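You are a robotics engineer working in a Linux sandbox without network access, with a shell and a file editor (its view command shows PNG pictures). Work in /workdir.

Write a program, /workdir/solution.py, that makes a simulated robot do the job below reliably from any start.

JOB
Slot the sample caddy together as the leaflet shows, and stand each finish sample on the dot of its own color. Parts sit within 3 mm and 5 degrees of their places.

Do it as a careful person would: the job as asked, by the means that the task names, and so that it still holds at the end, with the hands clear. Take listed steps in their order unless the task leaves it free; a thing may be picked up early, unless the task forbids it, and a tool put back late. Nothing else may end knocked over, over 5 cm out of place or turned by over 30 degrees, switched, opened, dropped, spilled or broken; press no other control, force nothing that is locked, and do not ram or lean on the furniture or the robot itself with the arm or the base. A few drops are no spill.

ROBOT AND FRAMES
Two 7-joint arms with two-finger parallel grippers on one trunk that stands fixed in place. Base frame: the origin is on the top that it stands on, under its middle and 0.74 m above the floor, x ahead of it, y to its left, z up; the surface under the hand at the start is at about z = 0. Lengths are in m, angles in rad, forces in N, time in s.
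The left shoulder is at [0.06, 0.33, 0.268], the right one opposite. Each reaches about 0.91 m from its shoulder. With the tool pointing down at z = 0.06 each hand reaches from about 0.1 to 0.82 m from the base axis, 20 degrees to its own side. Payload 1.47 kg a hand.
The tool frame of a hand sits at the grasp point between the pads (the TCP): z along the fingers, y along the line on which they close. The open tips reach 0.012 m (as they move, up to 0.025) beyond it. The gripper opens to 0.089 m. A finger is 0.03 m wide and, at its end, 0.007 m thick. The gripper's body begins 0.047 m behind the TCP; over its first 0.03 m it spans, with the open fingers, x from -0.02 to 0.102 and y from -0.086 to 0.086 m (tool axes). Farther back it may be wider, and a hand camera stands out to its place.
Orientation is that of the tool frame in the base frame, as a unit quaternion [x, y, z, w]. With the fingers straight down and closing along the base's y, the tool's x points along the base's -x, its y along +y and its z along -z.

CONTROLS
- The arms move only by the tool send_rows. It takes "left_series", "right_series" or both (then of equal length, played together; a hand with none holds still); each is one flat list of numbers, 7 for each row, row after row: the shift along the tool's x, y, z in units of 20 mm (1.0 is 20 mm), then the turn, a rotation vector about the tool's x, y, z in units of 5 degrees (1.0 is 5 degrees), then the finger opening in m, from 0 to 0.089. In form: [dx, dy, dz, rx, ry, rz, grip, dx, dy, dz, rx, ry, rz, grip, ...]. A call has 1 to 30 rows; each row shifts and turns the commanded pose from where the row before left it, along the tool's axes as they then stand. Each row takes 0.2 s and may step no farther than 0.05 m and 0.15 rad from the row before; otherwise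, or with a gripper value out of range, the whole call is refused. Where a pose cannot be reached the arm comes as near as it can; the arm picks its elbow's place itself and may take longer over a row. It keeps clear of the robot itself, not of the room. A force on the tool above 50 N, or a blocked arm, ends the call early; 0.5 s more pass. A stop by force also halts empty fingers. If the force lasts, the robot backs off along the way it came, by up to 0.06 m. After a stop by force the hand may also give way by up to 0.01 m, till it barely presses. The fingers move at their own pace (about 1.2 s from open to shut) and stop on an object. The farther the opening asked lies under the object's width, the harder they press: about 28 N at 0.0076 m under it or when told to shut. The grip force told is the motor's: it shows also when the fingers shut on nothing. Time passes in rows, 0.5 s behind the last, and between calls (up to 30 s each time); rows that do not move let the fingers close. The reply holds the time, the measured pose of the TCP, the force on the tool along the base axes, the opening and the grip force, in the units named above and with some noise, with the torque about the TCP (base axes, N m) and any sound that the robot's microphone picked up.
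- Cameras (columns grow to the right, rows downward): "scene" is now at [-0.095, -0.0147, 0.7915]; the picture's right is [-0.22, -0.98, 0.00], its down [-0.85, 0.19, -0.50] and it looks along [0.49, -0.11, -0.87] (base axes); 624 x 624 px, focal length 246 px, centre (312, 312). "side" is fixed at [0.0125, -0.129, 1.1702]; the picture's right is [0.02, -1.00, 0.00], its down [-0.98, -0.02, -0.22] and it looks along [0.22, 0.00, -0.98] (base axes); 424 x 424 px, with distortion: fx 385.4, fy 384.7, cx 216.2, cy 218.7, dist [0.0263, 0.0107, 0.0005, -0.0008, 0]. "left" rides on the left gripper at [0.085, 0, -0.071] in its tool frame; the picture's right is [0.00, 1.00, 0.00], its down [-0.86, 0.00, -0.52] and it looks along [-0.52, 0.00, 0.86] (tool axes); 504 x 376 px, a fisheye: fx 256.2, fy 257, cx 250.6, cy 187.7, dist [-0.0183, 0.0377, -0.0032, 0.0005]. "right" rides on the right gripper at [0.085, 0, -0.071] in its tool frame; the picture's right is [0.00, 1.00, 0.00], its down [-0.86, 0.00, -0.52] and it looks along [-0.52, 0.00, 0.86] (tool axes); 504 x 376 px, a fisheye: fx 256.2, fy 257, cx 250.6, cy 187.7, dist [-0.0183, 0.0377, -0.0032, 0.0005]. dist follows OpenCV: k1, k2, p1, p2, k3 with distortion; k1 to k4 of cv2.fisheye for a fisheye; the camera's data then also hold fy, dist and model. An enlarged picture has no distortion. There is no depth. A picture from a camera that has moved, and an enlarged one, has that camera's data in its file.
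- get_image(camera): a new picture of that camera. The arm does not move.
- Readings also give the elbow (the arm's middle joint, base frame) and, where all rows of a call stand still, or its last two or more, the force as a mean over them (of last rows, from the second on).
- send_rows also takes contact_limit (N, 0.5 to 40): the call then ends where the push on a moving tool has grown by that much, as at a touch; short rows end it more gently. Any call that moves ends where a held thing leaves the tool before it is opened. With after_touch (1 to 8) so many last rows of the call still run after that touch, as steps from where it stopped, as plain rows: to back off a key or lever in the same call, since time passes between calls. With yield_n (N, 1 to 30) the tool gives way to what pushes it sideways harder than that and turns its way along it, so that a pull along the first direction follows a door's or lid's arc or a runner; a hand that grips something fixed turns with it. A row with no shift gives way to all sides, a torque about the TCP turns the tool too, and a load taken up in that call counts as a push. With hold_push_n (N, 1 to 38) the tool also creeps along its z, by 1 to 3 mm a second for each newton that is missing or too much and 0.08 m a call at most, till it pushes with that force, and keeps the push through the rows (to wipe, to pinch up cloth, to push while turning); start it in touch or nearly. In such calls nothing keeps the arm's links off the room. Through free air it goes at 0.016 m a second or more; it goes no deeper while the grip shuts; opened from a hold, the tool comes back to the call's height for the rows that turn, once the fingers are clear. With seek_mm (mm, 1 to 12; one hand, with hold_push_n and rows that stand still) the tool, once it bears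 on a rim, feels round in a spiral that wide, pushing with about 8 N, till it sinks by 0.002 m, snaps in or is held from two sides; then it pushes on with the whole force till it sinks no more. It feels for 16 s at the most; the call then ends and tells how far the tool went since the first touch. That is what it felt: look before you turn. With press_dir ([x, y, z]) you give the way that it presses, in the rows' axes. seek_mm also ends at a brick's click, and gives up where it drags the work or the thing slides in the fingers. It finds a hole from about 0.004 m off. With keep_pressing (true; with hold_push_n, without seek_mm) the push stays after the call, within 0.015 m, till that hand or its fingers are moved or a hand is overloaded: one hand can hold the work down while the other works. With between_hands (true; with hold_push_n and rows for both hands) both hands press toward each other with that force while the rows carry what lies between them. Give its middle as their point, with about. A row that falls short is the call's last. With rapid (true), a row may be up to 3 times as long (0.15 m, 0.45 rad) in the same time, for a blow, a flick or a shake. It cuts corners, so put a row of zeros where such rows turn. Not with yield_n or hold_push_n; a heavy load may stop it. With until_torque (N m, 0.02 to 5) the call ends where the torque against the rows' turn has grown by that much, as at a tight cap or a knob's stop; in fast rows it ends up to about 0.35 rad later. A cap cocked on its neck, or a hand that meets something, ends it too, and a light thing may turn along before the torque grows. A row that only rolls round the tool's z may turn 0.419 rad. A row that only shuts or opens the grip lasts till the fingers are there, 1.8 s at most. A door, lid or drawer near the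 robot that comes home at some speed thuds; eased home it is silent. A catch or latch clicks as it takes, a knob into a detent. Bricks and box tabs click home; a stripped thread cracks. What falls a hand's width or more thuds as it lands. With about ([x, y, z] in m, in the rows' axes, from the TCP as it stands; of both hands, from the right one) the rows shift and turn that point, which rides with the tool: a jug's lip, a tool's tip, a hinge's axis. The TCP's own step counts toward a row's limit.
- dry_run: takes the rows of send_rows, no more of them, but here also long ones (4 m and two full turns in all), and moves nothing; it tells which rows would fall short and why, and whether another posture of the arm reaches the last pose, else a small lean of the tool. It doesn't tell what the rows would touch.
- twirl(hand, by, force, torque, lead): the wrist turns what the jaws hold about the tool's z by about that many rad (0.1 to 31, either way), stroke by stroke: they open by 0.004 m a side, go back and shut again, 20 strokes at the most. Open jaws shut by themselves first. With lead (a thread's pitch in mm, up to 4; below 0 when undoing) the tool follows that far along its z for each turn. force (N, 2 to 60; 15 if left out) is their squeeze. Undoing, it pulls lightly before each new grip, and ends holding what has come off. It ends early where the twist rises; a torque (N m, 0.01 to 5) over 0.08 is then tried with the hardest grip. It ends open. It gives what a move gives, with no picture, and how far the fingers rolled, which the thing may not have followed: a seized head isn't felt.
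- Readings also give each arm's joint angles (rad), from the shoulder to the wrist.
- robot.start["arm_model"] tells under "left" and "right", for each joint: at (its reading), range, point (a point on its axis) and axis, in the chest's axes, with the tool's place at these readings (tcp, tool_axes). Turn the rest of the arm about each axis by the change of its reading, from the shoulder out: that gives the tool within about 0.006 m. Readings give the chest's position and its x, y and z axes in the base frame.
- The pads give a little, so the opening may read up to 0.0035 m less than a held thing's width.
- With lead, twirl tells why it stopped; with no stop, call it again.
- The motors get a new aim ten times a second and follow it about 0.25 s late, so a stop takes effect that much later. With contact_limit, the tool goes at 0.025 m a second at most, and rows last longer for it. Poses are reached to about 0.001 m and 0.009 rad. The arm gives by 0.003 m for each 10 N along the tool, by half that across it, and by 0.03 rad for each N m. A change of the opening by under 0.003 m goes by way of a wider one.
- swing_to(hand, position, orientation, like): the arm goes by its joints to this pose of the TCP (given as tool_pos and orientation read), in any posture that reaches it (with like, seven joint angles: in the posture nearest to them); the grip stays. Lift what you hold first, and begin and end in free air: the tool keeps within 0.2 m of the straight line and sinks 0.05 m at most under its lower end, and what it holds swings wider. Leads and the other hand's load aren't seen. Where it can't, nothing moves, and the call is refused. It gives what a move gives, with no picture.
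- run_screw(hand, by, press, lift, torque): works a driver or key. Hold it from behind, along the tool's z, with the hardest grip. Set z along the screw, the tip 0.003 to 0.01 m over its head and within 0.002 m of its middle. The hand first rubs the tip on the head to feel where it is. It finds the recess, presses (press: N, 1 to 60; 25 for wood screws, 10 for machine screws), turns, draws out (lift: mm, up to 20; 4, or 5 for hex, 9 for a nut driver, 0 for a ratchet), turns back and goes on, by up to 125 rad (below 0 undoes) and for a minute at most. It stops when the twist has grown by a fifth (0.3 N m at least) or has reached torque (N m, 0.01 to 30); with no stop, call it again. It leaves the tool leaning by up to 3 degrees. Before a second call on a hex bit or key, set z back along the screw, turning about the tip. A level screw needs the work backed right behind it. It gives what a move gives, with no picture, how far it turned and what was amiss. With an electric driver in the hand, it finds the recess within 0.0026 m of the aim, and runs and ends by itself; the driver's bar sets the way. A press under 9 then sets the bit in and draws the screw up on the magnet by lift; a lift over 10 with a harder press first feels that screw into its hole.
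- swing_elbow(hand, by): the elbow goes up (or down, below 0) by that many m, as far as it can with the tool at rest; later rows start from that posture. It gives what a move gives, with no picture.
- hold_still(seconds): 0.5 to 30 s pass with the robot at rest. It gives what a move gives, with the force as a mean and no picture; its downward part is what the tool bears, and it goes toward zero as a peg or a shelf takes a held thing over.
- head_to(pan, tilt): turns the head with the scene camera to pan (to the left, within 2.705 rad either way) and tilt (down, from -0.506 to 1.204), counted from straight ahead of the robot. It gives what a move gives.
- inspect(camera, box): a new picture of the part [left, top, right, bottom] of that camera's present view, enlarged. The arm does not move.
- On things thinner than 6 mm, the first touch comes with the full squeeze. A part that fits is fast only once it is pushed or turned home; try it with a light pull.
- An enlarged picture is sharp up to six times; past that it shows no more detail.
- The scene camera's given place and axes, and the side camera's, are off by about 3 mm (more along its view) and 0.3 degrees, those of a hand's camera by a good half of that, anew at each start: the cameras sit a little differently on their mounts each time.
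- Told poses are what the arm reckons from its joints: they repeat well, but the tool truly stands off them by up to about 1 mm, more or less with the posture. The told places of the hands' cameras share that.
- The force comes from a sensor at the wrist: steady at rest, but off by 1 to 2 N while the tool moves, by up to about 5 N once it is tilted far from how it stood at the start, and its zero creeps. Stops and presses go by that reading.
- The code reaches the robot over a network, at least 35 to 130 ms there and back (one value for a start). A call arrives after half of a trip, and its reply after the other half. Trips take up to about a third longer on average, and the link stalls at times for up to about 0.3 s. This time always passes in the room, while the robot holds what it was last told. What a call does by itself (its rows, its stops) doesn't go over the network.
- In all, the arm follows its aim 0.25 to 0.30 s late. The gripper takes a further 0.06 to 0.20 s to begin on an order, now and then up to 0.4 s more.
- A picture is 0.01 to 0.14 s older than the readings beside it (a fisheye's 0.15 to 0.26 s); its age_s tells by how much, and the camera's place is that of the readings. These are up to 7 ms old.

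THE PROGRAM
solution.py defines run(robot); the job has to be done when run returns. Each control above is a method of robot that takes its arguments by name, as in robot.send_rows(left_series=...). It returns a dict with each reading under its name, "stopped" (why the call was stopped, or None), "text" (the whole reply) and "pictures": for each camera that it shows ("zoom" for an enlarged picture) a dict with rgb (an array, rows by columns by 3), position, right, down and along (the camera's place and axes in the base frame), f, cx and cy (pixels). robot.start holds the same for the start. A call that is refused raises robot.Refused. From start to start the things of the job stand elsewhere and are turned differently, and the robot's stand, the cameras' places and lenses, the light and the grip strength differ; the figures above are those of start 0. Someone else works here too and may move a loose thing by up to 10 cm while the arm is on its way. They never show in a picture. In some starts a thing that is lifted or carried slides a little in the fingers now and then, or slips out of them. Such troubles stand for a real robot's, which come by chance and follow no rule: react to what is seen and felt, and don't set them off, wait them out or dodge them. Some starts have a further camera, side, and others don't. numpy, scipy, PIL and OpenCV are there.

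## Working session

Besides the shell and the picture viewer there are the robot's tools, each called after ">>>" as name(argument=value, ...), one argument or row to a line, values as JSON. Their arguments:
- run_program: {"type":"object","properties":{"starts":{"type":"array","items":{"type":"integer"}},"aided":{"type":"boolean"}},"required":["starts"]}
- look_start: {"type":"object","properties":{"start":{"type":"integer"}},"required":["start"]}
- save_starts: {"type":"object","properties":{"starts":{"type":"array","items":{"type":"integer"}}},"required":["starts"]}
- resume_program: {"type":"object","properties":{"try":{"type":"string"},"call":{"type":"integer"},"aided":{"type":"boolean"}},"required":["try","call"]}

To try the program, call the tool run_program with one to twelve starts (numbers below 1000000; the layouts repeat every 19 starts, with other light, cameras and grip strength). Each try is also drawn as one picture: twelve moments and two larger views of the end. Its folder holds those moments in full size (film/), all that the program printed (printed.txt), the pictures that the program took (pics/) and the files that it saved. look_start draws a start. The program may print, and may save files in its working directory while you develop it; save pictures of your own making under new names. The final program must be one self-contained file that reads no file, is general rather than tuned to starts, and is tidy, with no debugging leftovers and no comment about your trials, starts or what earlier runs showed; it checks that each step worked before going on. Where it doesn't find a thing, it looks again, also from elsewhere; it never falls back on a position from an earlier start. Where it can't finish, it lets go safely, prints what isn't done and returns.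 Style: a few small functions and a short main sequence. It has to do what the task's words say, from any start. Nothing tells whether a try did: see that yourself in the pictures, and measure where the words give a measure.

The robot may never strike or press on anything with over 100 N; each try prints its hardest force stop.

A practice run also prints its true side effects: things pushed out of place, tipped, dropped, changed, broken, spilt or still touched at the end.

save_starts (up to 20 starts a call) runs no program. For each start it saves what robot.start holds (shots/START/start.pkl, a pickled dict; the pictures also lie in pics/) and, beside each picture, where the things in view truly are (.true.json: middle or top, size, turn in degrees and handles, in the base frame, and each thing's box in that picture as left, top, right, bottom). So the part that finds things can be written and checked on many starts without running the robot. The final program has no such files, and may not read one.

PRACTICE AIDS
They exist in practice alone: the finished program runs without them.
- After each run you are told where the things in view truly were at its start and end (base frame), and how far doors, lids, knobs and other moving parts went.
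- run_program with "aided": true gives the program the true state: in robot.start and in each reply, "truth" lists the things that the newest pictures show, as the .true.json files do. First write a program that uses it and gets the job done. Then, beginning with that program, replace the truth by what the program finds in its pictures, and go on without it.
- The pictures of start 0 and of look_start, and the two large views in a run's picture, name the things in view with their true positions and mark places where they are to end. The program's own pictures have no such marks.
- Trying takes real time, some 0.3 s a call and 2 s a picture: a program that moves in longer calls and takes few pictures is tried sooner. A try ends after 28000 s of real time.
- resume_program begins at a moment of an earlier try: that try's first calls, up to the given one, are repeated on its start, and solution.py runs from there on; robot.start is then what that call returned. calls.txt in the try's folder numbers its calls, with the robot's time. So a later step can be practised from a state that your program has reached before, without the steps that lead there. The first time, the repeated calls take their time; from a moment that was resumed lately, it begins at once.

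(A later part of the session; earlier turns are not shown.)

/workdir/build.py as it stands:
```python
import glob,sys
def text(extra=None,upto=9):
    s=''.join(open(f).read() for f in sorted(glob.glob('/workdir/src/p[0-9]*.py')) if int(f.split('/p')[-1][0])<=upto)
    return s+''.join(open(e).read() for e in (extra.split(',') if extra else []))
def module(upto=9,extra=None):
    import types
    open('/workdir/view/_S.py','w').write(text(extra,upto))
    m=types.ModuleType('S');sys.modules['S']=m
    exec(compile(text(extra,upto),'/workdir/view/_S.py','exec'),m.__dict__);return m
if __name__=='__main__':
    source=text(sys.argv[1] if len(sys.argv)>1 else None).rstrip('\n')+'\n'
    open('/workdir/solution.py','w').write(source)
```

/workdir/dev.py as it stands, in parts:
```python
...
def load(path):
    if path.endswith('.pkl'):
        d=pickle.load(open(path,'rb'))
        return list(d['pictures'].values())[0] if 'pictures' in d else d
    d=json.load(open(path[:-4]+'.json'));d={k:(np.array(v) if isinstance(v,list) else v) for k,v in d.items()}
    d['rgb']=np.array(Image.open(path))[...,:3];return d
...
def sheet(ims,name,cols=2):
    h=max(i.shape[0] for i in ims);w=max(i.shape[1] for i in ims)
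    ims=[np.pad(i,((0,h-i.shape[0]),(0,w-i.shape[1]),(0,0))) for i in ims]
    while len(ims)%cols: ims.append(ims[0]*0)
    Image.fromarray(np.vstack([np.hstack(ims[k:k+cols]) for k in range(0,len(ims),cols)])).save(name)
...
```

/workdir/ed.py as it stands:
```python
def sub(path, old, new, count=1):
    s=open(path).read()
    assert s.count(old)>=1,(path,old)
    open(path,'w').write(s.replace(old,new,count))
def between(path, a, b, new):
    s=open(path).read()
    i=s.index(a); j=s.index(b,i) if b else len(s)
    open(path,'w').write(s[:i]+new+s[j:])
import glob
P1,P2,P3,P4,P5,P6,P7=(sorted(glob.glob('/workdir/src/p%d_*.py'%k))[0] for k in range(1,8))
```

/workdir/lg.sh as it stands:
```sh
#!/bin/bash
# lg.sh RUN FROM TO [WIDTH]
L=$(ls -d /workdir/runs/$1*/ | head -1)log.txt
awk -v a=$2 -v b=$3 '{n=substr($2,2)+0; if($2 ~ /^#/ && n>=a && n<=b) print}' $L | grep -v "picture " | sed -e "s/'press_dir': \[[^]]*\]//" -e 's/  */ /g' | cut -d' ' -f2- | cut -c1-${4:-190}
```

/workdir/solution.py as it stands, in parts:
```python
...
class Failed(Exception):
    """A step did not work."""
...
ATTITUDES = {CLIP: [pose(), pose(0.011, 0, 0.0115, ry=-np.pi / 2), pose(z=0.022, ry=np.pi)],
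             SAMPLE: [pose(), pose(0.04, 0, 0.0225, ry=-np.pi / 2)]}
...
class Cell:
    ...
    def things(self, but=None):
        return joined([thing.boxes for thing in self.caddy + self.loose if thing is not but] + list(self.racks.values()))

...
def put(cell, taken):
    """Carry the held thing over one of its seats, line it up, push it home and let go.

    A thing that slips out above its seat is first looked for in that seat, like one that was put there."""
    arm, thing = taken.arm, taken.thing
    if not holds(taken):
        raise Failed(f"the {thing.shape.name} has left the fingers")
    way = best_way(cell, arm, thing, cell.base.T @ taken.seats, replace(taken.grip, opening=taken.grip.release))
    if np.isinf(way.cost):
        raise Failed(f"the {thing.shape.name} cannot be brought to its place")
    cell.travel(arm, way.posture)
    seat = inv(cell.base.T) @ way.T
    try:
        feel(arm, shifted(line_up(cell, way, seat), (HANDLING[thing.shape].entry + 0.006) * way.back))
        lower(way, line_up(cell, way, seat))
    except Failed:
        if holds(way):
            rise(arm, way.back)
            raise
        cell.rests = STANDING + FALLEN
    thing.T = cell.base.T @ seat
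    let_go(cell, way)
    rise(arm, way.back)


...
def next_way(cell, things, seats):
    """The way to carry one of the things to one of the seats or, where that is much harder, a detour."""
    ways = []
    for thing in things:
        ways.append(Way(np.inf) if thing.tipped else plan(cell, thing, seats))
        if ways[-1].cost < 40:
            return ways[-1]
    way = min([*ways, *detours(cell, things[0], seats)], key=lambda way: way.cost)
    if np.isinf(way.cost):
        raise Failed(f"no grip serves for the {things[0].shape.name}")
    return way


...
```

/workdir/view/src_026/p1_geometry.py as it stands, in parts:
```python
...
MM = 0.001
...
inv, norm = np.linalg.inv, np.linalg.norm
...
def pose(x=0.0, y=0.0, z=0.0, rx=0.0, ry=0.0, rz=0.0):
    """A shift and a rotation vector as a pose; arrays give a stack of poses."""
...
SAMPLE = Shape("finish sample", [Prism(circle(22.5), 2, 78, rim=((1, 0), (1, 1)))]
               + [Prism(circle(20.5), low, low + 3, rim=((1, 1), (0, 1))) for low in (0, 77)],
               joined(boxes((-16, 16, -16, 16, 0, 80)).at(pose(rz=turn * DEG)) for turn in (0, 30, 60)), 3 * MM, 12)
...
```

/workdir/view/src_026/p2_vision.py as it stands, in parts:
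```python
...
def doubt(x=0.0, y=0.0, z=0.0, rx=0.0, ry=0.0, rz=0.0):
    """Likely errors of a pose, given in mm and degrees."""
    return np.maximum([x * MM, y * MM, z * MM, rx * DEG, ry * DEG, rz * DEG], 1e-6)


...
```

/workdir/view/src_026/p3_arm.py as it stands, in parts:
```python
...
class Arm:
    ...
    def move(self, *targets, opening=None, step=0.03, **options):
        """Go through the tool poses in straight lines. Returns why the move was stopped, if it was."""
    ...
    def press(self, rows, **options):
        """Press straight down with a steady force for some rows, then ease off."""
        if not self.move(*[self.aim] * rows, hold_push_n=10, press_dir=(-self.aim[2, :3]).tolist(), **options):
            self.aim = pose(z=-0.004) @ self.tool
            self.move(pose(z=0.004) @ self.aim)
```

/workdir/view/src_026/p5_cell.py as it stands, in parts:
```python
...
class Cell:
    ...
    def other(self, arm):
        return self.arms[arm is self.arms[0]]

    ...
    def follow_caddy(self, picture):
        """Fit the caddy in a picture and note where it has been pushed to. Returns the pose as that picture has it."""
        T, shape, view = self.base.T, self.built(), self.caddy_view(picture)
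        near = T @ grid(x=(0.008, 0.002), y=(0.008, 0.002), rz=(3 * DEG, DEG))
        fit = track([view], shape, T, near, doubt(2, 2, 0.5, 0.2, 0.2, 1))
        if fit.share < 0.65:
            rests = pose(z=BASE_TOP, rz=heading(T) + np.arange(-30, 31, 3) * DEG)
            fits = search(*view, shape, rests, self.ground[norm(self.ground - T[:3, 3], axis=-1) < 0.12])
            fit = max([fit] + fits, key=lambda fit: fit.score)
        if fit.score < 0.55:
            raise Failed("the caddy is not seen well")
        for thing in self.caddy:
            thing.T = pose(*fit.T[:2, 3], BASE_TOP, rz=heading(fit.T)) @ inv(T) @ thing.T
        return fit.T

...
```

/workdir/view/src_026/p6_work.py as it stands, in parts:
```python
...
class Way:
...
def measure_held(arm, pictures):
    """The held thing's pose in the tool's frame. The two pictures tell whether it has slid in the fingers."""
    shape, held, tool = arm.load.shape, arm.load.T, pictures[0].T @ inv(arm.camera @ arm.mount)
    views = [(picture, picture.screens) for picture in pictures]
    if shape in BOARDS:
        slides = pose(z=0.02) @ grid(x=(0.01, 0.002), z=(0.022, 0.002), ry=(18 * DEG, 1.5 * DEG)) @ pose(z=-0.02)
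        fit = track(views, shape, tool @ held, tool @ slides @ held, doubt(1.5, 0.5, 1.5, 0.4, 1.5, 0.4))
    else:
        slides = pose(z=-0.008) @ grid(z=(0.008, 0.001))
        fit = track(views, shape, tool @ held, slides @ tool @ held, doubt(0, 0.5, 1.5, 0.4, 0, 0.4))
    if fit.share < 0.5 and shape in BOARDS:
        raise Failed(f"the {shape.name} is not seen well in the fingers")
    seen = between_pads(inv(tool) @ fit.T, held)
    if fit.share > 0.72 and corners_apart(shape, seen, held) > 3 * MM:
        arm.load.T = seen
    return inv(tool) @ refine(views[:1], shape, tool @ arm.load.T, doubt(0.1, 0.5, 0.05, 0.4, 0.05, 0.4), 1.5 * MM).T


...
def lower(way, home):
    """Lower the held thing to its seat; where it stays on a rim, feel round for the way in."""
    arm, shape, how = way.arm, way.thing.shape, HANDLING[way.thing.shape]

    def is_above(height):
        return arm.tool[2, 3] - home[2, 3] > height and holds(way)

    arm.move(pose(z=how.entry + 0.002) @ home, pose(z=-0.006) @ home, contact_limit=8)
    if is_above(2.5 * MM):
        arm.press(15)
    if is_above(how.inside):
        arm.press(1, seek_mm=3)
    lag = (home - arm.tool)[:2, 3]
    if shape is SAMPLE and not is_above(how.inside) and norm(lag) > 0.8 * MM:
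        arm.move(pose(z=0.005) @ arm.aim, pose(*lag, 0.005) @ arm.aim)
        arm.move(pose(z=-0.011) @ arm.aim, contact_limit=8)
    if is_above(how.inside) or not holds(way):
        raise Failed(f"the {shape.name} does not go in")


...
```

```bash
cd /workdir && python3 - <<'E'
from ed import *
sub(P6,'''    arm.move(pose(z=how.entry + 0.002) @ home, pose(z=-0.006) @ home, contact_limit=8)
    if is_above(2.5 * MM):
        arm.press(15)
    if is_above(how.inside):
        arm.press(1, seek_mm=3)
    lag = (home - arm.tool)[:2, 3]
    if shape is SAMPLE and not is_above(how.inside) and norm(lag) > 0.8 * MM:
        arm.move(pose(z=0.005) @ arm.aim, pose(*lag, 0.005) @ arm.aim)
        arm.move(pose(z=-0.011) @ arm.aim, contact_limit=8)
''','''    def sink():
        arm.move(pose(z=home[2, 3] - 0.006 - arm.aim[2, 3]) @ arm.aim, contact_limit=8)

    arm.move(pose(z=how.entry + 0.002) @ home, pose(z=-0.006) @ home, contact_limit=8)
    if is_above(2.5 * MM):
        arm.press(15)
        sink()
    if is_above(how.inside):
        arm.press(1, seek_mm=3)
        sink()
    lag = (home - arm.tool)[:2, 3]
    if shape is SAMPLE and not is_above(how.inside) and norm(lag) > 0.8 * MM:
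        arm.move(pose(z=0.005) @ arm.aim, pose(*lag, 0.005) @ arm.aim)
        sink()
''')
sub(P6,'doubt(1.5, 0.5, 1.5, 0.4, 1.5, 0.4))','doubt(1.5, 0.4, 1.5, 0.12, 1.5, 0.06))')
sub(P6,'doubt(0, 0.5, 1.5, 0.4, 0, 0.4))','doubt(0, 0.4, 1.5, 0.12, 0, 0.06))')
sub(P6,'doubt(0.1, 0.5, 0.05, 0.4, 0.05, 0.4), 1.5 * MM)','doubt(0.1, 0.4, 0.05, 0.12, 0.05, 0.06), 1.5 * MM)')
sub(P5,'''            fit = max([fit] + fits, key=lambda fit: fit.score)
''','''            fit = max([fit] + [other for other in fits if other.score > 0.65], key=lambda fit: fit.score)
''')
E
grep -n "search caddy" runs/0{19,2}*/log.txt | sed 's/.*runs\///; s/log.txt.*search caddy//' | awk '{print $1,$(NF-2),$NF}' | uniq | head -30; grep -h "refine measure_held corner clip\|refine measure_held finish" runs/024*/log.txt | sed 's/.*measure_held //; s/\[.*moved//; s/[][]//g' | awk '{k=$1; n[k]++; for(i=3;i<=8;i++){s[k,i]+=$i*$i}} END{for(k in n){printf "%s %d",k,n[k]; for(i=3;i<=8;i++) printf " %.2f",sqrt(s[k,i]/n[k]); print ""}}'
```

```text
026_start107/ 0.54 0.61
026_start107/ 0.56 0.61
026_start107/ 0.50 0.64
finish 140 0.16 0.35 0.03 0.20 0.05 0.04
corner 88 0.14 0.32 0.03 0.25 0.01 0.14
```

```bash
cd /workdir && python3 - <<'E'
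from ed import *
sub(P7,'''    """The way to carry one of the things to one of the seats or, where that is much harder, a detour."""''','''    """The way to carry one of the things to one of the seats or, where that is much harder, a detour.

    A clip or sample that no grip serves for is to be looked for anew."""''')
sub(P7,'''    if np.isinf(way.cost):
        raise Failed(f"no grip serves''','''    if np.isinf(way.cost):
        if things[0].shape in ATTITUDES:
            cell.loose.remove(things[0])
        raise Failed(f"no grip serves''')
E
python3 build.py log.py && python3 -c "import ast;ast.parse(open('solution.py').read())"
```

```text
(no output)
```

>>> run_program(
  starts=[108,109,110,111,112,113,114,115,116,117,118,119],
)

```text
start 108: the program ran to its end; ended at 761 s after 487 calls; force stops 0; side effects: none; picture: runs/027_start108/film.png
truly, at the start (base frame, m): short divider middle [0.372, 0.098, 0.036], turned -6.0 degrees; short divider middle [0.376, 0.137, 0.036], turned -6.0 degrees; short divider middle [0.38, 0.177, 0.036], turned -6.0 degrees; short divider middle [0.384, 0.217, 0.036], turned -6.0 degrees; long side middle [0.333, -0.275, 0.031], turned -6.0 degrees; long side middle [0.328, -0.32, 0.031], turned -6.0 degrees; handle panel middle [0.323, -0.365, 0.069], turned -6.0 degrees; corner clip middle [0.151, -0.248, 0.011], turned -86.0 degrees; corner clip middle [0.167, -0.067, 0.011], turned -168.0 degrees; corner clip middle [0.179, -0.335, 0.011], turned -139.0 degrees; white finish sample middle [0.321, -0.555, 0.04], turned 157.0 degrees; yellow finish sample middle [0.252, 0.312, 0.04], turned -21.0 degrees; red finish sample middle [0.294, -0.449, 0.04], turned 74.0 degrees; grey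 finish sample middle [0.217, 0.207, 0.04], turned -98.0 degrees; brown finish sample middle [0.202, 0.055, 0.04], turned 155.0 degrees; black finish sample middle [0.517, 0.282, 0.04], turned -37.0 degrees
truly, at the end (base frame, m): short divider middle [0.343, -0.182, 0.04], turned -6.0 degrees; short divider middle [0.35, -0.118, 0.04], turned -6.0 degrees; short divider middle [0.356, -0.054, 0.04], turned -6.0 degrees; short divider middle [0.363, 0.009, 0.04], turned -6.0 degrees; long side middle [0.407, -0.092, 0.045], turned 84.0 degrees; long side middle [0.299, -0.08, 0.045], turned 84.0 degrees; handle panel middle [0.353, -0.086, 0.083], turned 84.0 degrees; corner clip middle [0.309, 0.015, 0.069], turned -6.0 degrees; corner clip middle [0.418, 0.003, 0.069], turned 174.0 degrees; corner clip middle [0.397, -0.188, 0.069], turned 174.0 degrees; corner clip middle [0.288, -0.175, 0.069], turned 84.0 degrees; white finish sample middle [0.332, -0.021, 0.06], turned 166.0 degrees; yellow finish sample middle [0.325, -0.085, 0.06], turned -90.0 degrees; red finish sample middle [0.318, -0.148, 0.06], turned 147.0 degrees; grey finish sample middle [0.388, -0.026, 0.06], turned -168.0 degrees; brown finish sample middle [0.38, -0.091, 0.06], turned 105.0 degrees
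calls
[486]
cpu
75
37 #248 take FAILED the fingers did not close on the corner clip
44 #281 take FAILED the left hand is held up on its way
50 #310 REFUSED (FAILED-like) swing_to {'hand': 'right', 'position': [-0.1, -0.457, 0.49], 'like': [-0.221, -0
50 #310 take FAILED swing_to was refused: it found no way there; nothing moved

start 109: the program ran to its end; ended at 741 s after 474 calls; force stops 0; side effects: none; picture: runs/027_start109/film.png
truly, at the start (base frame, m): short divider middle [0.322, 0.048, 0.036], turned -6.0 degrees; short divider middle [0.326, 0.087, 0.036], turned -6.0 degrees; short divider middle [0.33, 0.127, 0.036], turned -6.0 degrees; short divider middle [0.334, 0.167, 0.036], turned -6.0 degrees; long side middle [0.283, -0.325, 0.031], turned -6.0 degrees; long side middle [0.278, -0.37, 0.031], turned -6.0 degrees; handle panel middle [0.273, -0.415, 0.069], turned -6.0 degrees; corner clip middle [0.039, -0.515, 0.011], turned -13.0 degrees; corner clip middle [0.231, -0.521, 0.011], turned 122.0 degrees; corner clip middle [0.043, -0.152, 0.011], turned -146.0 degrees; corner clip middle [-0.046, -0.45, 0.011], turned -1.0 degrees; white finish sample middle [0.183, -0.643, 0.04], turned 30.0 degrees; yellow finish sample middle [0.209, 0.188, 0.04], turned -44.0 degrees; red finish sample middle [0.112, -0.097, 0.04], turned 145.0 degrees; grey finish sample middle [0.283, 0.283, 0.04], turned -112.0 degrees; brown finish sample middle [0.454, -0.102, 0.04], turned -13.0 degrees
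truly, at the end (base frame, m): short divider middle [0.292, -0.232, 0.04], turned -6.0 degrees; short divider middle [0.299, -0.168, 0.04], turned -6.0 degrees; short divider middle [0.306, -0.104, 0.04], turned -6.0 degrees; short divider middle [0.312, -0.041, 0.04], turned -6.0 degrees; long side middle [0.357, -0.142, 0.045], turned 84.0 degrees; long side middle [0.247, -0.131, 0.045], turned 84.0 degrees; handle panel middle [0.302, -0.136, 0.083], turned 84.0 degrees; corner clip middle [0.347, -0.238, 0.069], turned -6.0 degrees; corner clip middle [0.258, -0.035, 0.069], turned 174.0 degrees; corner clip middle [0.367, -0.046, 0.069], turned -96.0 degrees; corner clip middle [0.237, -0.226, 0.069], turned 84.0 degrees; white finish sample middle [0.281, -0.07, 0.06], turned 113.0 degrees; yellow finish sample middle [0.274, -0.134, 0.06], turned -90.0 degrees; red finish sample middle [0.268, -0.197, 0.06], turned -150.0 degrees; grey finish sample middle [0.334, -0.076, 0.06], turned 161.0 degrees; brown finish sample middle [0.33, -0.141, 0.06], turned -53.0 degrees
calls
[474]
cpu
64

start 110: the program ran to its end; ended at 861 s after 520 calls; force stops 0; side effects: none; picture: runs/027_start110/film.png
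truly, at the start (base frame, m): short divider middle [0.372, 0.198, 0.036], turned -6.0 degrees; short divider middle [0.376, 0.237, 0.036], turned -6.0 degrees; short divider middle [0.38, 0.277, 0.036], turned -6.0 degrees; short divider middle [0.384, 0.317, 0.036], turned -6.0 degrees; long side middle [0.333, -0.175, 0.031], turned -6.0 degrees; long side middle [0.328, -0.22, 0.031], turned -6.0 degrees; handle panel middle [0.323, -0.265, 0.069], turned -6.0 degrees; corner clip middle [0.175, -0.175, 0.011], turned -65.0 degrees; corner clip middle [0.078, -0.154, 0.011], turned -41.0 degrees; corner clip middle [0.116, -0.224, 0.011], turned 23.0 degrees; corner clip middle [0.204, -0.39, 0.011], turned -151.0 degrees; white finish sample middle [0.442, -0.397, 0.04], turned 63.0 degrees; yellow finish sample middle [0.638, 0.277, 0.04], turned -88.0 degrees; red finish sample middle [0.524, -0.316, 0.04], turned -178.0 degrees; grey finish sample middle [0.23, 0.347, 0.04], turned -25.0 degrees; brown finish sample middle [0.514, 0.29, 0.04], turned 74.0 degrees
truly, at the end (base frame, m): short divider middle [0.343, -0.082, 0.04], turned -6.0 degrees; short divider middle [0.35, -0.019, 0.04], turned -6.0 degrees; short divider middle [0.357, 0.045, 0.04], turned -6.0 degrees; short divider middle [0.363, 0.109, 0.04], turned -6.0 degrees; long side middle [0.408, 0.008, 0.045], turned 84.0 degrees; long side middle [0.299, 0.018, 0.045], turned 84.0 degrees; handle panel middle [0.353, 0.013, 0.083], turned 84.0 degrees; corner clip middle [0.289, -0.077, 0.069], turned -96.0 degrees; corner clip middle [0.418, 0.103, 0.069], turned -6.0 degrees; corner clip middle [0.308, 0.114, 0.069], turned -6.0 degrees; corner clip middle [0.398, -0.087, 0.069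], turned 174.0 degrees; white finish sample middle [0.332, 0.079, 0.06], turned 153.0 degrees; yellow finish sample middle [0.326, 0.015, 0.06], turned -117.0 degrees; red finish sample middle [0.319, -0.049, 0.06], turned 122.0 degrees; grey finish sample middle [0.386, 0.074, 0.06], turned 54.0 degrees; brown finish sample middle [0.381, 0.01, 0.06], turned 119.0 degrees
calls
[520]
cpu
115
87 #408 next_way RELAY FAILED-like
91 #413 take FAILED the finish sample is not where it was

start 111: the program ran to its end; ended at 722 s after 469 calls; force stops 0; side effects: none; picture: runs/027_start111/film.png
truly, at the start (base frame, m): short divider middle [0.422, 0.348, 0.036], turned -6.0 degrees; short divider middle [0.426, 0.387, 0.036], turned -6.0 degrees; short divider middle [0.43, 0.427, 0.036], turned -6.0 degrees; short divider middle [0.434, 0.467, 0.036], turned -6.0 degrees; long side middle [0.383, -0.025, 0.031], turned -6.0 degrees; long side middle [0.378, -0.07, 0.031], turned -6.0 degrees; handle panel middle [0.373, -0.115, 0.069], turned -6.0 degrees; corner clip middle [0.121, -0.102, 0.011], turned -163.0 degrees; corner clip middle [0.197, -0.135, 0.011], turned 102.0 degrees; corner clip middle [0.044, -0.121, 0.011], turned 145.0 degrees; corner clip middle [0.237, -0.332, 0.011], turned 52.0 degrees; white finish sample middle [0.464, -0.205, 0.04], turned -68.0 degrees; yellow finish sample middle [0.347, 0.581, 0.04], turned -165.0 degrees; red finish sample middle [0.259, 0.139, 0.04], turned -66.0 degrees; grey finish sample middle [0.565, 0.555, 0.04], turned 152.0 degrees; brown finish sample middle [0.545, 0.363, 0.04], turned 145.0 degrees
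truly, at the end (base frame, m): short divider middle [0.413, 0.259, 0.04], turned -6.0 degrees; short divider middle [0.406, 0.195, 0.04], turned -6.0 degrees; short divider middle [0.4, 0.132, 0.04], turned -6.0 degrees; short divider middle [0.393, 0.068, 0.04], turned -6.0 degrees; long side middle [0.457, 0.158, 0.045], turned 84.0 degrees; long side middle [0.348, 0.169, 0.045], turned -96.0 degrees; handle panel middle [0.403, 0.163, 0.083], turned 84.0 degrees; corner clip middle [0.448, 0.063, 0.069], turned -96.0 degrees; corner clip middle [0.359, 0.265, 0.069], turned 174.0 degrees; corner clip middle [0.467, 0.253, 0.069], turned -96.0 degrees; corner clip middle [0.338, 0.074, 0.069], turned 84.0 degrees; white finish sample middle [0.38, 0.23, 0.06], turned -69.0 degrees; yellow finish sample middle [0.374, 0.167, 0.06], turned 148.0 degrees; red finish sample middle [0.369, 0.102, 0.06], turned -35.0 degrees; grey finish sample middle [0.438, 0.224, 0.06], turned 124.0 degrees; brown finish sample middle [0.43, 0.16, 0.06], turned 45.0 degrees
calls
[469]
cpu
63

start 112: the program ran to its end; ended at 887 s after 537 calls; force stops 0; side effects: none; picture: runs/027_start112/film.png
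truly, at the start (base frame, m): short divider middle [0.372, 0.248, 0.036], turned -6.0 degrees; short divider middle [0.376, 0.287, 0.036], turned -6.0 degrees; short divider middle [0.38, 0.327, 0.036], turned -6.0 degrees; short divider middle [0.384, 0.367, 0.036], turned -6.0 degrees; long side middle [0.333, -0.125, 0.031], turned -6.0 degrees; long side middle [0.328, -0.17, 0.031], turned -6.0 degrees; handle panel middle [0.323, -0.215, 0.069], turned -6.0 degrees; corner clip middle [0.122, -0.16, 0.011], turned 141.0 degrees; corner clip middle [0.21, -0.059, 0.011], turned -168.0 degrees; corner clip middle [0.233, -0.322, 0.011], turned 174.0 degrees; corner clip middle [0.171, -0.242, 0.011], turned 126.0 degrees; white finish sample middle [0.3, -0.333, 0.04], turned -74.0 degrees; yellow finish sample middle [0.251, 0.386, 0.04], turned -127.0 degrees; red finish sample middle [0.481, -0.358, 0.04], turned -47.0 degrees; grey finish sample middle [0.499, 0.246, 0.04], turned -164.0 degrees; brown finish sample middle [0.498, 0.028, 0.04], turned 157.0 degrees
truly, at the end (base frame, m): short divider middle [0.342, -0.032, 0.04], turned -6.0 degrees; short divider middle [0.349, 0.032, 0.04], turned -6.0 degrees; short divider middle [0.356, 0.095, 0.04], turned -6.0 degrees; short divider middle [0.363, 0.159, 0.04], turned -6.0 degrees; long side middle [0.407, 0.058, 0.045], turned -96.0 degrees; long side middle [0.298, 0.069, 0.045], turned 84.0 degrees; handle panel middle [0.353, 0.063, 0.083], turned -96.0 degrees; corner clip middle [0.398, -0.038, 0.069], turned 174.0 degrees; corner clip middle [0.418, 0.153, 0.069], turned -96.0 degrees; corner clip middle [0.288, -0.027, 0.069], turned 174.0 degrees; corner clip middle [0.308, 0.165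, 0.069], turned 84.0 degrees; white finish sample middle [0.331, 0.131, 0.06], turned 10.0 degrees; yellow finish sample middle [0.326, 0.067, 0.06], turned -92.0 degrees; red finish sample middle [0.318, 0.003, 0.06], turned 15.0 degrees; grey finish sample middle [0.386, 0.124, 0.06], turned -174.0 degrees; brown finish sample middle [0.38, 0.061, 0.06], turned 113.0 degrees
calls
[537]
cpu
106
56 #382 take FAILED the finish sample is not where it was
63 #427 put FAILED the right arm did not arrive: stopped (right hand): the held thing left the tool; the comma
63 #427 put FAILED the finish sample has left the fingers
63 #427 put FAILED the finish sample has left the fingers
63 #427 put FAILED the finish sample has left the fingers
69 #432 take FAILED the finish sample is not where it was
70 #432 next_way RELAY FAILED-like
71 #436 take FAILED something is in the way of the finish sample
74 #436 next_way RELAY FAILED-like

start 113: the program ran to its end; ended at 902 s after 531 calls; force stops 0; side effects: none; picture: runs/027_start113/film.png
truly, at the start (base frame, m): short divider middle [0.372, 0.298, 0.036], turned -6.0 degrees; short divider middle [0.376, 0.337, 0.036], turned -6.0 degrees; short divider middle [0.38, 0.377, 0.036], turned -6.0 degrees; short divider middle [0.384, 0.417, 0.036], turned -6.0 degrees; long side middle [0.333, -0.075, 0.031], turned -6.0 degrees; long side middle [0.328, -0.12, 0.031], turned -6.0 degrees; handle panel middle [0.323, -0.165, 0.069], turned -6.0 degrees; corner clip middle [0.127, -0.151, 0.011], turned 100.0 degrees; corner clip middle [0.115, -0.22, 0.011], turned -165.0 degrees; corner clip middle [0.13, 0.033, 0.011], turned 94.0 degrees; corner clip middle [0.12, -0.1, 0.011], turned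 26.0 degrees; white finish sample middle [0.446, -0.224, 0.04], turned 80.0 degrees; yellow finish sample middle [0.528, 0.407, 0.04], turned 97.0 degrees; red finish sample middle [0.186, 0.057, 0.04], turned 163.0 degrees; grey finish sample middle [0.249, 0.428, 0.04], turned 15.0 degrees; brown finish sample middle [0.497, 0.269, 0.04], turned -107.0 degrees
truly, at the end (base frame, m): short divider middle [0.363, 0.209, 0.04], turned -6.0 degrees; short divider middle [0.356, 0.145, 0.04], turned -6.0 degrees; short divider middle [0.349, 0.081, 0.04], turned -6.0 degrees; short divider middle [0.343, 0.018, 0.04], turned -6.0 degrees; long side middle [0.407, 0.107, 0.045], turned 84.0 degrees; long side middle [0.298, 0.119, 0.045], turned -96.0 degrees; handle panel middle [0.353, 0.113, 0.083], turned 84.0 degrees; corner clip middle [0.398, 0.012, 0.069], turned 174.0 degrees; corner clip middle [0.309, 0.214, 0.069], turned 174.0 degrees; corner clip middle [0.288, 0.024, 0.069], turned -96.0 degrees; corner clip middle [0.417, 0.203, 0.069], turned 84.0 degrees; white finish sample middle [0.331, 0.18, 0.06], turned -135.0 degrees; yellow finish sample middle [0.325, 0.116, 0.06], turned 83.0 degrees; red finish sample middle [0.319, 0.053, 0.06], turned -166.0 degrees; grey finish sample middle [0.386, 0.174, 0.06], turned -28.0 degrees; brown finish sample middle [0.379, 0.11, 0.06], turned -150.0 degrees
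calls
[530]
cpu
133
32 #64 REFUSED (FAILED-like) swing_to {'hand': 'left', 'position': [0.107, 0.233, 0.649], 'like': [-1.629, -0.
85 #337 next_way RELAY FAILED-like

start 114: the program ran to its end; ended at 873 s after 536 calls; force stops 0; side effects: none; picture: runs/027_start114/film.png
truly, at the start (base frame, m): short divider middle [0.372, 0.048, 0.036], turned -6.0 degrees; short divider middle [0.376, 0.087, 0.036], turned -6.0 degrees; short divider middle [0.38, 0.127, 0.036], turned -6.0 degrees; short divider middle [0.384, 0.167, 0.036], turned -6.0 degrees; long side middle [0.333, -0.325, 0.031], turned -6.0 degrees; long side middle [0.328, -0.37, 0.031], turned -6.0 degrees; handle panel middle [0.323, -0.415, 0.069], turned -6.0 degrees; corner clip middle [0.179, -0.103, 0.011], turned 117.0 degrees; corner clip middle [0.222, -0.62, 0.011], turned -20.0 degrees; corner clip middle [0.175, -0.18, 0.011], turned 96.0 degrees; corner clip middle [0.367, -0.478, 0.011], turned -131.0 degrees; white finish sample middle [0.503, -0.585, 0.04], turned -4.0 degrees; yellow finish sample middle [0.16, 0.026, 0.04], turned -25.0 degrees; red finish sample middle [0.498, -0.391, 0.04], turned 50.0 degrees; grey finish sample middle [0.315, 0.342, 0.04], turned 100.0 degrees; brown finish sample middle [0.507, -0.041, 0.04], turned -85.0 degrees
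truly, at the end (base frame, m): short divider middle [0.34, -0.241, 0.04], turned -7.0 degrees; short divider middle [0.347, -0.177, 0.04], turned -7.0 degrees; short divider middle [0.354, -0.114, 0.04], turned -7.0 degrees; short divider middle [0.362, -0.05, 0.04], turned -7.0 degrees; long side middle [0.405, -0.152, 0.045], turned 84.0 degrees; long side middle [0.296, -0.139, 0.045], turned 83.0 degrees; handle panel middle [0.35, -0.145, 0.083], turned 83.0 degrees; corner clip middle [0.416, -0.057, 0.069], turned 83.0 degrees; corner clip middle [0.284, -0.234, 0.069], turned 83.0 degrees; corner clip middle [0.395, -0.248, 0.069], turned 83.0 degrees; corner clip middle [0.306, -0.044, 0.069], turned -97.0 degrees; white finish sample middle [0.329, -0.078, 0.06], turned -71.0 degrees; yellow finish sample middle [0.323, -0.142, 0.06], turned -37.0 degrees; red finish sample middle [0.315, -0.205, 0.06], turned 1.0 degrees; grey finish sample middle [0.386, -0.086, 0.06], turned -24.0 degrees; brown finish sample middle [0.377, -0.149, 0.06], turned -144.0 degrees
calls
[536]
cpu
82
53 #431 put FAILED the finish sample has left the fingers
53 #431 put FAILED the finish sample has left the fingers
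53 #431 put FAILED the finish sample has left the fingers
53 #431 put FAILED the finish sample has left the fingers
54 #435 take FAILED the finish sample is not where it was
58 #435 next_way RELAY FAILED-like

start 115: the program ran to its end; ended at 512 s after 280 calls; force stops 0; side effects: none; picture: runs/027_start115/film.png
truly, at the start (base frame, m): short divider middle [0.372, -0.002, 0.036], turned -6.0 degrees; short divider middle [0.376, 0.037, 0.036], turned -6.0 degrees; short divider middle [0.38, 0.077, 0.036], turned -6.0 degrees; short divider middle [0.384, 0.117, 0.036], turned -6.0 degrees; long side middle [0.333, -0.375, 0.031], turned -6.0 degrees; long side middle [0.328, -0.42, 0.031], turned -6.0 degrees; handle panel middle [0.323, -0.465, 0.069], turned -6.0 degrees; corner clip middle [0.15, -0.205, 0.011], turned -72.0 degrees; corner clip middle [0.051, -0.222, 0.011], turned -9.0 degrees; corner clip middle [0.155, -0.431, 0.011], turned 42.0 degrees; white finish sample middle [0.463, -0.536, 0.04], turned 110.0 degrees; yellow finish sample middle [0.12, 0.003, 0.04], turned -12.0 degrees; red finish sample middle [0.501, -0.288, 0.04], turned -163.0 degrees; grey finish sample middle [0.247, -0.004, 0.04], turned 89.0 degrees; brown finish sample middle [0.494, -0.145, 0.04], turned 92.0 degrees; black finish sample middle [0.541, 0.203, 0.04], turned -179.0 degrees
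truly, at the end (base frame, m): short divider middle [0.343, -0.282, 0.04], turned -6.0 degrees; short divider middle [0.35, -0.219, 0.04], turned -6.0 degrees; short divider middle [0.371, -0.187, 0.023], turned -6.0 degrees; short divider middle [0.384, 0.117, 0.036], turned -6.0 degrees; long side middle [0.333, -0.375, 0.031], turned -6.0 degrees; long side middle [0.328, -0.42, 0.031], turned -6.0 degrees; handle panel middle [0.323, -0.465, 0.069], turned -6.0 degrees; corner clip middle [0.15, -0.205, 0.011], turned -72.0 degrees; corner clip middle [0.051, -0.222, 0.011], turned -9.0 degrees; white finish sample middle [0.463, -0.536, 0.04], turned 110.0 degrees; yellow finish sample middle [0.12, 0.003, 0.04], turned -12.0 degrees; red finish sample middle [0.501, -0.288, 0.04], turned -163.0 degrees; grey finish sample middle [0.247, -0.004, 0.04], turned 89.0 degrees; brown finish sample middle [0.494, -0.145, 0.04], turned 92.0 degrees; black finish sample middle [0.541, 0.203, 0.04], turned -179.0 degrees
Stopped: not all parts are found. Not placed: short divider, short divider, long side, long side, handle panel, corner clip, corner clip, corner clip, corner clip, finish sample, finish sample, finish sample, finish sample, finish sample, finish sample.
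calls
[278]
cpu
114
43 #153 is_seated no (FAILED-like)
46 #157 take FAILED the short divider is not where it was
99 #261 REFUSED (FAILED-like) swing_to {'hand': 'left', 'position': [-0.478, 0.054, 0.588], 'like': [-0.669, -
102 #265 REFUSED (FAILED-like) swing_to {'hand': 'left', 'position': [0.606, 0.14, 0.781], 'like': [1.45, 0.1,
114 #277 survey FAILED not all parts are found

start 116: the program ran to its end; ended at 840 s after 525 calls; force stops 0; side effects: none; picture: runs/027_start116/film.png
truly, at the start (base frame, m): short divider middle [0.372, 0.398, 0.036], turned -6.0 degrees; short divider middle [0.376, 0.437, 0.036], turned -6.0 degrees; short divider middle [0.38, 0.477, 0.036], turned -6.0 degrees; short divider middle [0.384, 0.517, 0.036], turned -6.0 degrees; long side middle [0.333, 0.025, 0.031], turned -6.0 degrees; long side middle [0.328, -0.02, 0.031], turned -6.0 degrees; handle panel middle [0.323, -0.065, 0.069], turned -6.0 degrees; corner clip middle [0.205, 0.106, 0.011], turned -94.0 degrees; corner clip middle [0.302, -0.113, 0.011], turned 159.0 degrees; corner clip middle [0.088, 0.005, 0.011], turned -12.0 degrees; corner clip middle [0.176, 0.048, 0.011], turned -173.0 degrees; white finish sample middle [0.431, -0.247, 0.04], turned 158.0 degrees; yellow finish sample middle [0.553, 0.617, 0.04], turned 113.0 degrees; red finish sample middle [0.493, 0.154, 0.04], turned -17.0 degrees; grey finish sample middle [0.389, 0.653, 0.04], turned 125.0 degrees; brown finish sample middle [0.518, 0.478, 0.04], turned -168.0 degrees
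truly, at the end (base frame, m): short divider middle [0.342, 0.118, 0.04], turned -6.0 degrees; short divider middle [0.349, 0.182, 0.04], turned -6.0 degrees; short divider middle [0.356, 0.245, 0.04], turned -6.0 degrees; short divider middle [0.363, 0.309, 0.04], turned -6.0 degrees; long side middle [0.407, 0.208, 0.045], turned 84.0 degrees; long side middle [0.297, 0.22, 0.045], turned -96.0 degrees; handle panel middle [0.352, 0.214, 0.083], turned 84.0 degrees; corner clip middle [0.417, 0.303, 0.069], turned -6.0 degrees; corner clip middle [0.287, 0.124, 0.069], turned 174.0 degrees; corner clip middle [0.307, 0.315, 0.069], turned 84.0 degrees; corner clip middle [0.396, 0.113, 0.069], turned -96.0 degrees; white finish sample middle [0.332, 0.281, 0.06], turned 179.0 degrees; yellow finish sample middle [0.323, 0.217, 0.06], turned -179.0 degrees; red finish sample middle [0.317, 0.154, 0.06], turned 36.0 degrees; grey finish sample middle [0.385, 0.275, 0.06], turned -3.0 degrees; brown finish sample middle [0.378, 0.211, 0.06], turned 39.0 degrees
calls
[525]
cpu
87
45 #347 put FAILED the finish sample has left the fingers
45 #347 put FAILED the finish sample has left the fingers
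45 #347 put FAILED the finish sample has left the fingers
45 #347 put FAILED the finish sample has left the fingers
47 #351 take FAILED the finish sample is not where it was
51 #351 next_way RELAY FAILED-like
55 #373 next_way RELAY FAILED-like

start 117: the program ran to its end; ended at 924 s after 528 calls; force stops 0; side effects: none; picture: runs/027_start117/film.png
truly, at the start (base frame, m): short divider middle [0.372, 0.298, 0.036], turned -6.0 degrees; short divider middle [0.376, 0.337, 0.036], turned -6.0 degrees; short divider middle [0.38, 0.377, 0.036], turned -6.0 degrees; short divider middle [0.384, 0.417, 0.036], turned -6.0 degrees; long side middle [0.333, -0.075, 0.031], turned -6.0 degrees; long side middle [0.328, -0.12, 0.031], turned -6.0 degrees; handle panel middle [0.323, -0.165, 0.069], turned -6.0 degrees; corner clip middle [0.195, 0.058, 0.011], turned 117.0 degrees; corner clip middle [0.16, -0.042, 0.011], turned -54.0 degrees; corner clip middle [0.132, -0.145, 0.011], turned -25.0 degrees; corner clip middle [0.13, -0.232, 0.011], turned 122.0 degrees; white finish sample middle [0.272, -0.272, 0.04], turned -57.0 degrees; yellow finish sample middle [0.339, 0.508, 0.04], turned 89.0 degrees; red finish sample middle [0.511, -0.199, 0.04], turned 30.0 degrees; grey finish sample middle [0.21, 0.13, 0.04], turned 101.0 degrees; brown finish sample middle [0.5, 0.131, 0.04], turned 95.0 degrees
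truly, at the end (base frame, m): short divider middle [0.363, 0.209, 0.04], turned -6.0 degrees; short divider middle [0.356, 0.145, 0.04], turned -6.0 degrees; short divider middle [0.35, 0.081, 0.04], turned 174.0 degrees; short divider middle [0.343, 0.018, 0.04], turned -6.0 degrees; long side middle [0.407, 0.107, 0.045], turned 84.0 degrees; long side middle [0.299, 0.119, 0.045], turned -96.0 degrees; handle panel middle [0.353, 0.113, 0.083], turned 84.0 degrees; corner clip middle [0.398, 0.012, 0.069], turned 175.0 degrees; corner clip middle [0.417, 0.203, 0.069], turned -6.0 degrees; corner clip middle [0.309, 0.214, 0.069], turned 84.0 degrees; corner clip middle [0.288, 0.023, 0.069], turned 84.0 degrees; white finish sample middle [0.332, 0.181, 0.06], turned -65.0 degrees; yellow finish sample middle [0.326, 0.116, 0.06], turned -1.0 degrees; red finish sample middle [0.318, 0.052, 0.06], turned 114.0 degrees; grey finish sample middle [0.387, 0.174, 0.06], turned 159.0 degrees; brown finish sample middle [0.38, 0.11, 0.06], turned 24.0 degrees
calls
[527]
cpu
143
27 #61 REFUSED (FAILED-like) swing_to {'hand': 'right', 'position': [-0.215, 0.016, 0.719], 'like': [2.125, -0
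123 #466 next_way RELAY FAILED-like
124 #474 take FAILED the finish sample is not where it was

start 118: the program ran to its end; ended at 399 s after 217 calls; force stops 0; side effects: none; picture: runs/027_start118/film.png
truly, at the start (base frame, m): short divider middle [0.372, 0.298, 0.036], turned -6.0 degrees; short divider middle [0.376, 0.337, 0.036], turned -6.0 degrees; short divider middle [0.38, 0.377, 0.036], turned -6.0 degrees; short divider middle [0.384, 0.417, 0.036], turned -6.0 degrees; long side middle [0.333, -0.075, 0.031], turned -6.0 degrees; long side middle [0.328, -0.12, 0.031], turned -6.0 degrees; handle panel middle [0.323, -0.165, 0.069], turned -6.0 degrees; corner clip middle [0.082, -0.078, 0.011], turned -39.0 degrees; corner clip middle [0.023, -0.196, 0.011], turned 89.0 degrees; corner clip middle [0.138, -0.205, 0.011], turned -159.0 degrees; corner clip middle [0.221, -0.021, 0.011], turned -65.0 degrees; white finish sample middle [0.254, -0.298, 0.04], turned 30.0 degrees; yellow finish sample middle [0.199, 0.592, 0.04], turned -60.0 degrees; red finish sample middle [0.499, -0.019, 0.04], turned -180.0 degrees; grey finish sample middle [0.634, 0.489, 0.04], turned 46.0 degrees; brown finish sample middle [0.53, -0.169, 0.04], turned 129.0 degrees
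truly, at the end (base frame, m): short divider middle [0.372, 0.298, 0.036], turned -6.0 degrees; short divider middle [0.376, 0.337, 0.036], turned -6.0 degrees; short divider middle [0.421, 0.409, 0.027], turned -38.0 degrees; short divider middle [0.343, 0.018, 0.04], turned -6.0 degrees; long side middle [0.333, -0.075, 0.031], turned -6.0 degrees; long side middle [0.328, -0.12, 0.031], turned -6.0 degrees; handle panel middle [0.323, -0.165, 0.069], turned -6.0 degrees; corner clip middle [0.082, -0.078, 0.011], turned -39.0 degrees; corner clip middle [0.023, -0.196, 0.011], turned 89.0 degrees; corner clip middle [0.138, -0.205, 0.011], turned -159.0 degrees; corner clip middle [0.221, -0.021, 0.011], turned -65.0 degrees; white finish sample middle [0.254, -0.298, 0.04], turned 30.0 degrees; yellow finish sample middle [0.199, 0.592, 0.04], turned -60.0 degrees; red finish sample middle [0.499, -0.019, 0.04], turned -180.0 degrees; grey finish sample middle [0.634, 0.489, 0.04], turned 46.0 degrees; brown finish sample middle [0.53, -0.169, 0.04], turned 129.0 degrees
Stopped: not all parts are found. Not placed: short divider, short divider, short divider, long side, long side, handle panel, corner clip, corner clip, corner clip, corner clip, finish sample, finish sample, finish sample, finish sample, finish sample, finish sample.
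calls
[216]
cpu
95
21 #81 put FAILED the short divider has left the fingers
21 #81 put FAILED the short divider has left the fingers
21 #81 put FAILED the short divider has left the fingers
21 #81 put FAILED the short divider has left the fingers
24 #85 take FAILED the short divider is not where it was
79 #182 REFUSED (FAILED-like) swing_to {'hand': 'right', 'position': [0.24, -0.488, 0.5], 'like': [1.472, -0.5
95 #215 survey FAILED not all parts are found

start 119: the program ran to its end; ended at 809 s after 504 calls; force stops 0; side effects: none; picture: runs/027_start119/film.png
truly, at the start (base frame, m): short divider middle [0.372, 0.198, 0.036], turned -6.0 degrees; short divider middle [0.376, 0.237, 0.036], turned -6.0 degrees; short divider middle [0.38, 0.277, 0.036], turned -6.0 degrees; short divider middle [0.384, 0.317, 0.036], turned -6.0 degrees; long side middle [0.333, -0.175, 0.031], turned -6.0 degrees; long side middle [0.328, -0.22, 0.031], turned -6.0 degrees; handle panel middle [0.323, -0.265, 0.069], turned -6.0 degrees; corner clip middle [0.057, -0.191, 0.011], turned -169.0 degrees; corner clip middle [0.18, -0.281, 0.011], turned -82.0 degrees; corner clip middle [0.195, -0.454, 0.011], turned -152.0 degrees; corner clip middle [0.203, -0.386, 0.011], turned 46.0 degrees; white finish sample middle [0.477, -0.293, 0.04], turned 4.0 degrees; yellow finish sample middle [0.233, 0.276, 0.04], turned 75.0 degrees; red finish sample middle [0.488, -0.196, 0.04], turned 85.0 degrees; grey finish sample middle [0.302, 0.41, 0.04], turned -3.0 degrees; brown finish sample middle [0.598, 0.261, 0.04], turned 43.0 degrees
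truly, at the end (base frame, m): short divider middle [0.343, -0.082, 0.04], turned -6.0 degrees; short divider middle [0.35, -0.018, 0.04], turned -6.0 degrees; short divider middle [0.356, 0.045, 0.04], turned -6.0 degrees; short divider middle [0.363, 0.109, 0.04], turned -6.0 degrees; long side middle [0.407, 0.008, 0.045], turned -96.0 degrees; long side middle [0.298, 0.019, 0.045], turned 84.0 degrees; handle panel middle [0.353, 0.013, 0.083], turned 84.0 degrees; corner clip middle [0.418, 0.103, 0.069], turned -96.0 degrees; corner clip middle [0.309, 0.114, 0.069], turned -96.0 degrees; corner clip middle [0.288, -0.077, 0.069], turned -6.0 degrees; corner clip middle [0.397, -0.088, 0.069], turned -6.0 degrees; white finish sample middle [0.331, 0.08, 0.06], turned 82.0 degrees; yellow finish sample middle [0.325, 0.015, 0.06], turned 56.0 degrees; red finish sample middle [0.317, -0.048, 0.06], turned 148.0 degrees; grey finish sample middle [0.386, 0.074, 0.06], turned 50.0 degrees; brown finish sample middle [0.379, 0.011, 0.06], turned -50.0 degrees
calls
[504]
cpu
108
27 #95 put FAILED the right hand is held up on its way
34 #171 put FAILED the long side has left the fingers
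34 #171 put FAILED the long side has left the fingers
34 #171 put FAILED the long side has left the fingers
34 #171 put FAILED the long side has left the fingers
```

```bash
cd /workdir && ./lg.sh 027_start115 136 158 170 | grep -v "refine\|locate"; ./lg.sh 027_start118 74 86 170 | grep -v "refine\|locate"; ls runs/027_start118/film; python3 - <<'E'
import pickle,dev,numpy as np
a=[pickle.load(open(f,'rb'))['data']['rgb'] for f in ('runs/027_start115/look_0157.pkl','runs/027_start118/look_0085.pkl','runs/027_start115/look_0153.pkl')]
import cv2
dev.sheet([cv2.resize(np.asarray(x,np.uint8),None,fx=1.3 if x.shape[0]<400 else .78,fy=1.3 if x.shape[0]<400 else .78) for x in a],'view/a.png',3)
E
```

```text
#137 send_rows right 242.3 [380.1 76.3 61.8] F [-0.4, 0.0, 0.4] gap 0.0239 0.0 {'contact_limit': 6} 
#138 send_rows right 243.5 [380.1 76.4 62. ] F [-0.4, 0.0, 0.5] gap 0.0061 23.2 
#139 send_rows right 245.4 [379.6 75.9 225.8] F [-0.8, 0.1, -0.1] gap 0.0061 23.6 
#140 swing_to right 247.1 [ 355.3 -154.6 225.4] F [-0.2, 0.2, 0.2] gap 0.0061 23.0 
#143 line_up tool off home [ 1.51 0.26 -159.87 -0.11 -0.22 0.19] lag [-0.1 0.32 -0.2 -0.11 0.12 0.1 ]
#144 send_rows right 253.7 [ 355.6 -154.9 122.1] F [-0.6, 0.1, 0.5] gap 0.0 19.8 {'contact_limit': 6} stopped in row 4 (right hand): the held thing left the tool; the com
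#145 send_rows right 254.9 [ 355.5 -154.9 121.9] F [-0.6, 0.1, 0.5] gap 0.0128 0.0 
#146 send_rows right 256.3 [ 355.5 -155. 194.5] F [-0.5, 0.1, 0.1] gap 0.0128 0.0 
#146 put done at [ 355.24 -155.04 40. ] tipped 0
#150 send_rows right 259.8 [ 355.6 -154.9 224.2] F [-0.5, 0.0, 0.3] gap 0.0128 0.1 
#153 is_seated no (FAILED-like)
#153 plan short divider at [ 355.44 -159.57 44.78] tipped 0 axis [0. 0.04 1. ] arm right grip [-0. 0. 45. 0. 0. 0.] q [ 0.54 -0.41 0.01 2.45 -0.04 1.13 0.67] cost 8 
#154 swing_to right 265.7 [ 355.4 -157.9 225.3] F [-0.5, 0.1, 0.1] gap 0.0128 0.1 
#155 send_rows right 267.2 [ 345.1 -258.4 229.4] F [-0.4, -0.1, -0.1] gap 0.0239 0.1 
#157 search finish sample [ -89.63 -261.61 0. -0. 0. 1.12] share 0.62 shown 0.52
#157 search corner clip [ -86.59 -228.28 0. 0. -0. -5.4 ] share 0.47 shown 0.99
#157 take FAILED the short divider is not where it was
#158 swing_to right 273.8 [ 517.1 -495.7 224.9] F [-0.4, 0.2, 0.1] gap 0.0239 0.0 
#75 send_rows left 121.8 [380. 377.3 225.6] F [-0.4, -0.4, 0.1] gap 0.0241 0.1 
#76 send_rows left 127.1 [380.2 376.9 106.5] F [-0.4, -0.5, 0.2] gap 0.0241 0.0 {'contact_limit': 6} 
#79 send_rows left 130.9 [380.2 377.1 61.3] F [-0.6, -0.5, 0.2] gap 0.0241 0.0 {'contact_limit': 6} 
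#80 send_rows left 132.3 [380.1 377.1 61.1] F [-0.7, -0.7, 0.3] gap 0.0059 27.4 
#81 send_rows left 134.4 [379.4 376.8 225.1] F [-0.5, -0.5, 0.0] gap 0.0 22.8 stopped in row 6 (left hand): the held thing left the tool; the commanded pose is now the me
#81 put FAILED the short divider has left the fingers
#81 put FAILED the short divider has left the fingers
#81 put FAILED the short divider has left the fingers
#81 put FAILED the short divider has left the fingers
#81 plan short divider at [380.12 376.91 36.07] tipped 0 axis [-0. -0. 1.] arm left grip [-0. 0. 45. 0. 0. 0.] q [ 0.99 -0.9 -0.9 2.47 -0.67 1.38 -2.77] cost 9 
#82 swing_to left 138.5 [380.3 376.2 225.2] F [-0.8, -0.2, 0.1] gap 0.0 22.1 
#83 send_rows left 139.9 [369.2 276.8 225. ] F [-0.6, 0.2, -0.1] gap 0.0241 0.0 
#85 search corner clip [377.48 456.09 -0. 0. 0. 57.8 ] share 0.57 shown 0.66
#85 take FAILED the short divider is not where it was
#86 swing_to left 146.2 [273.8 480.6 332.2] F [-0.4, -0.4, 0.2] gap 0.0241 0.0 
00_0s.png
01_8s.png
02_34s.png
03_67s.png
04_90s.png
05_110s.png
06_146s.png
07_185s.png
08_238s.png
09_287s.png
10_357s.png
11_399s.png
```

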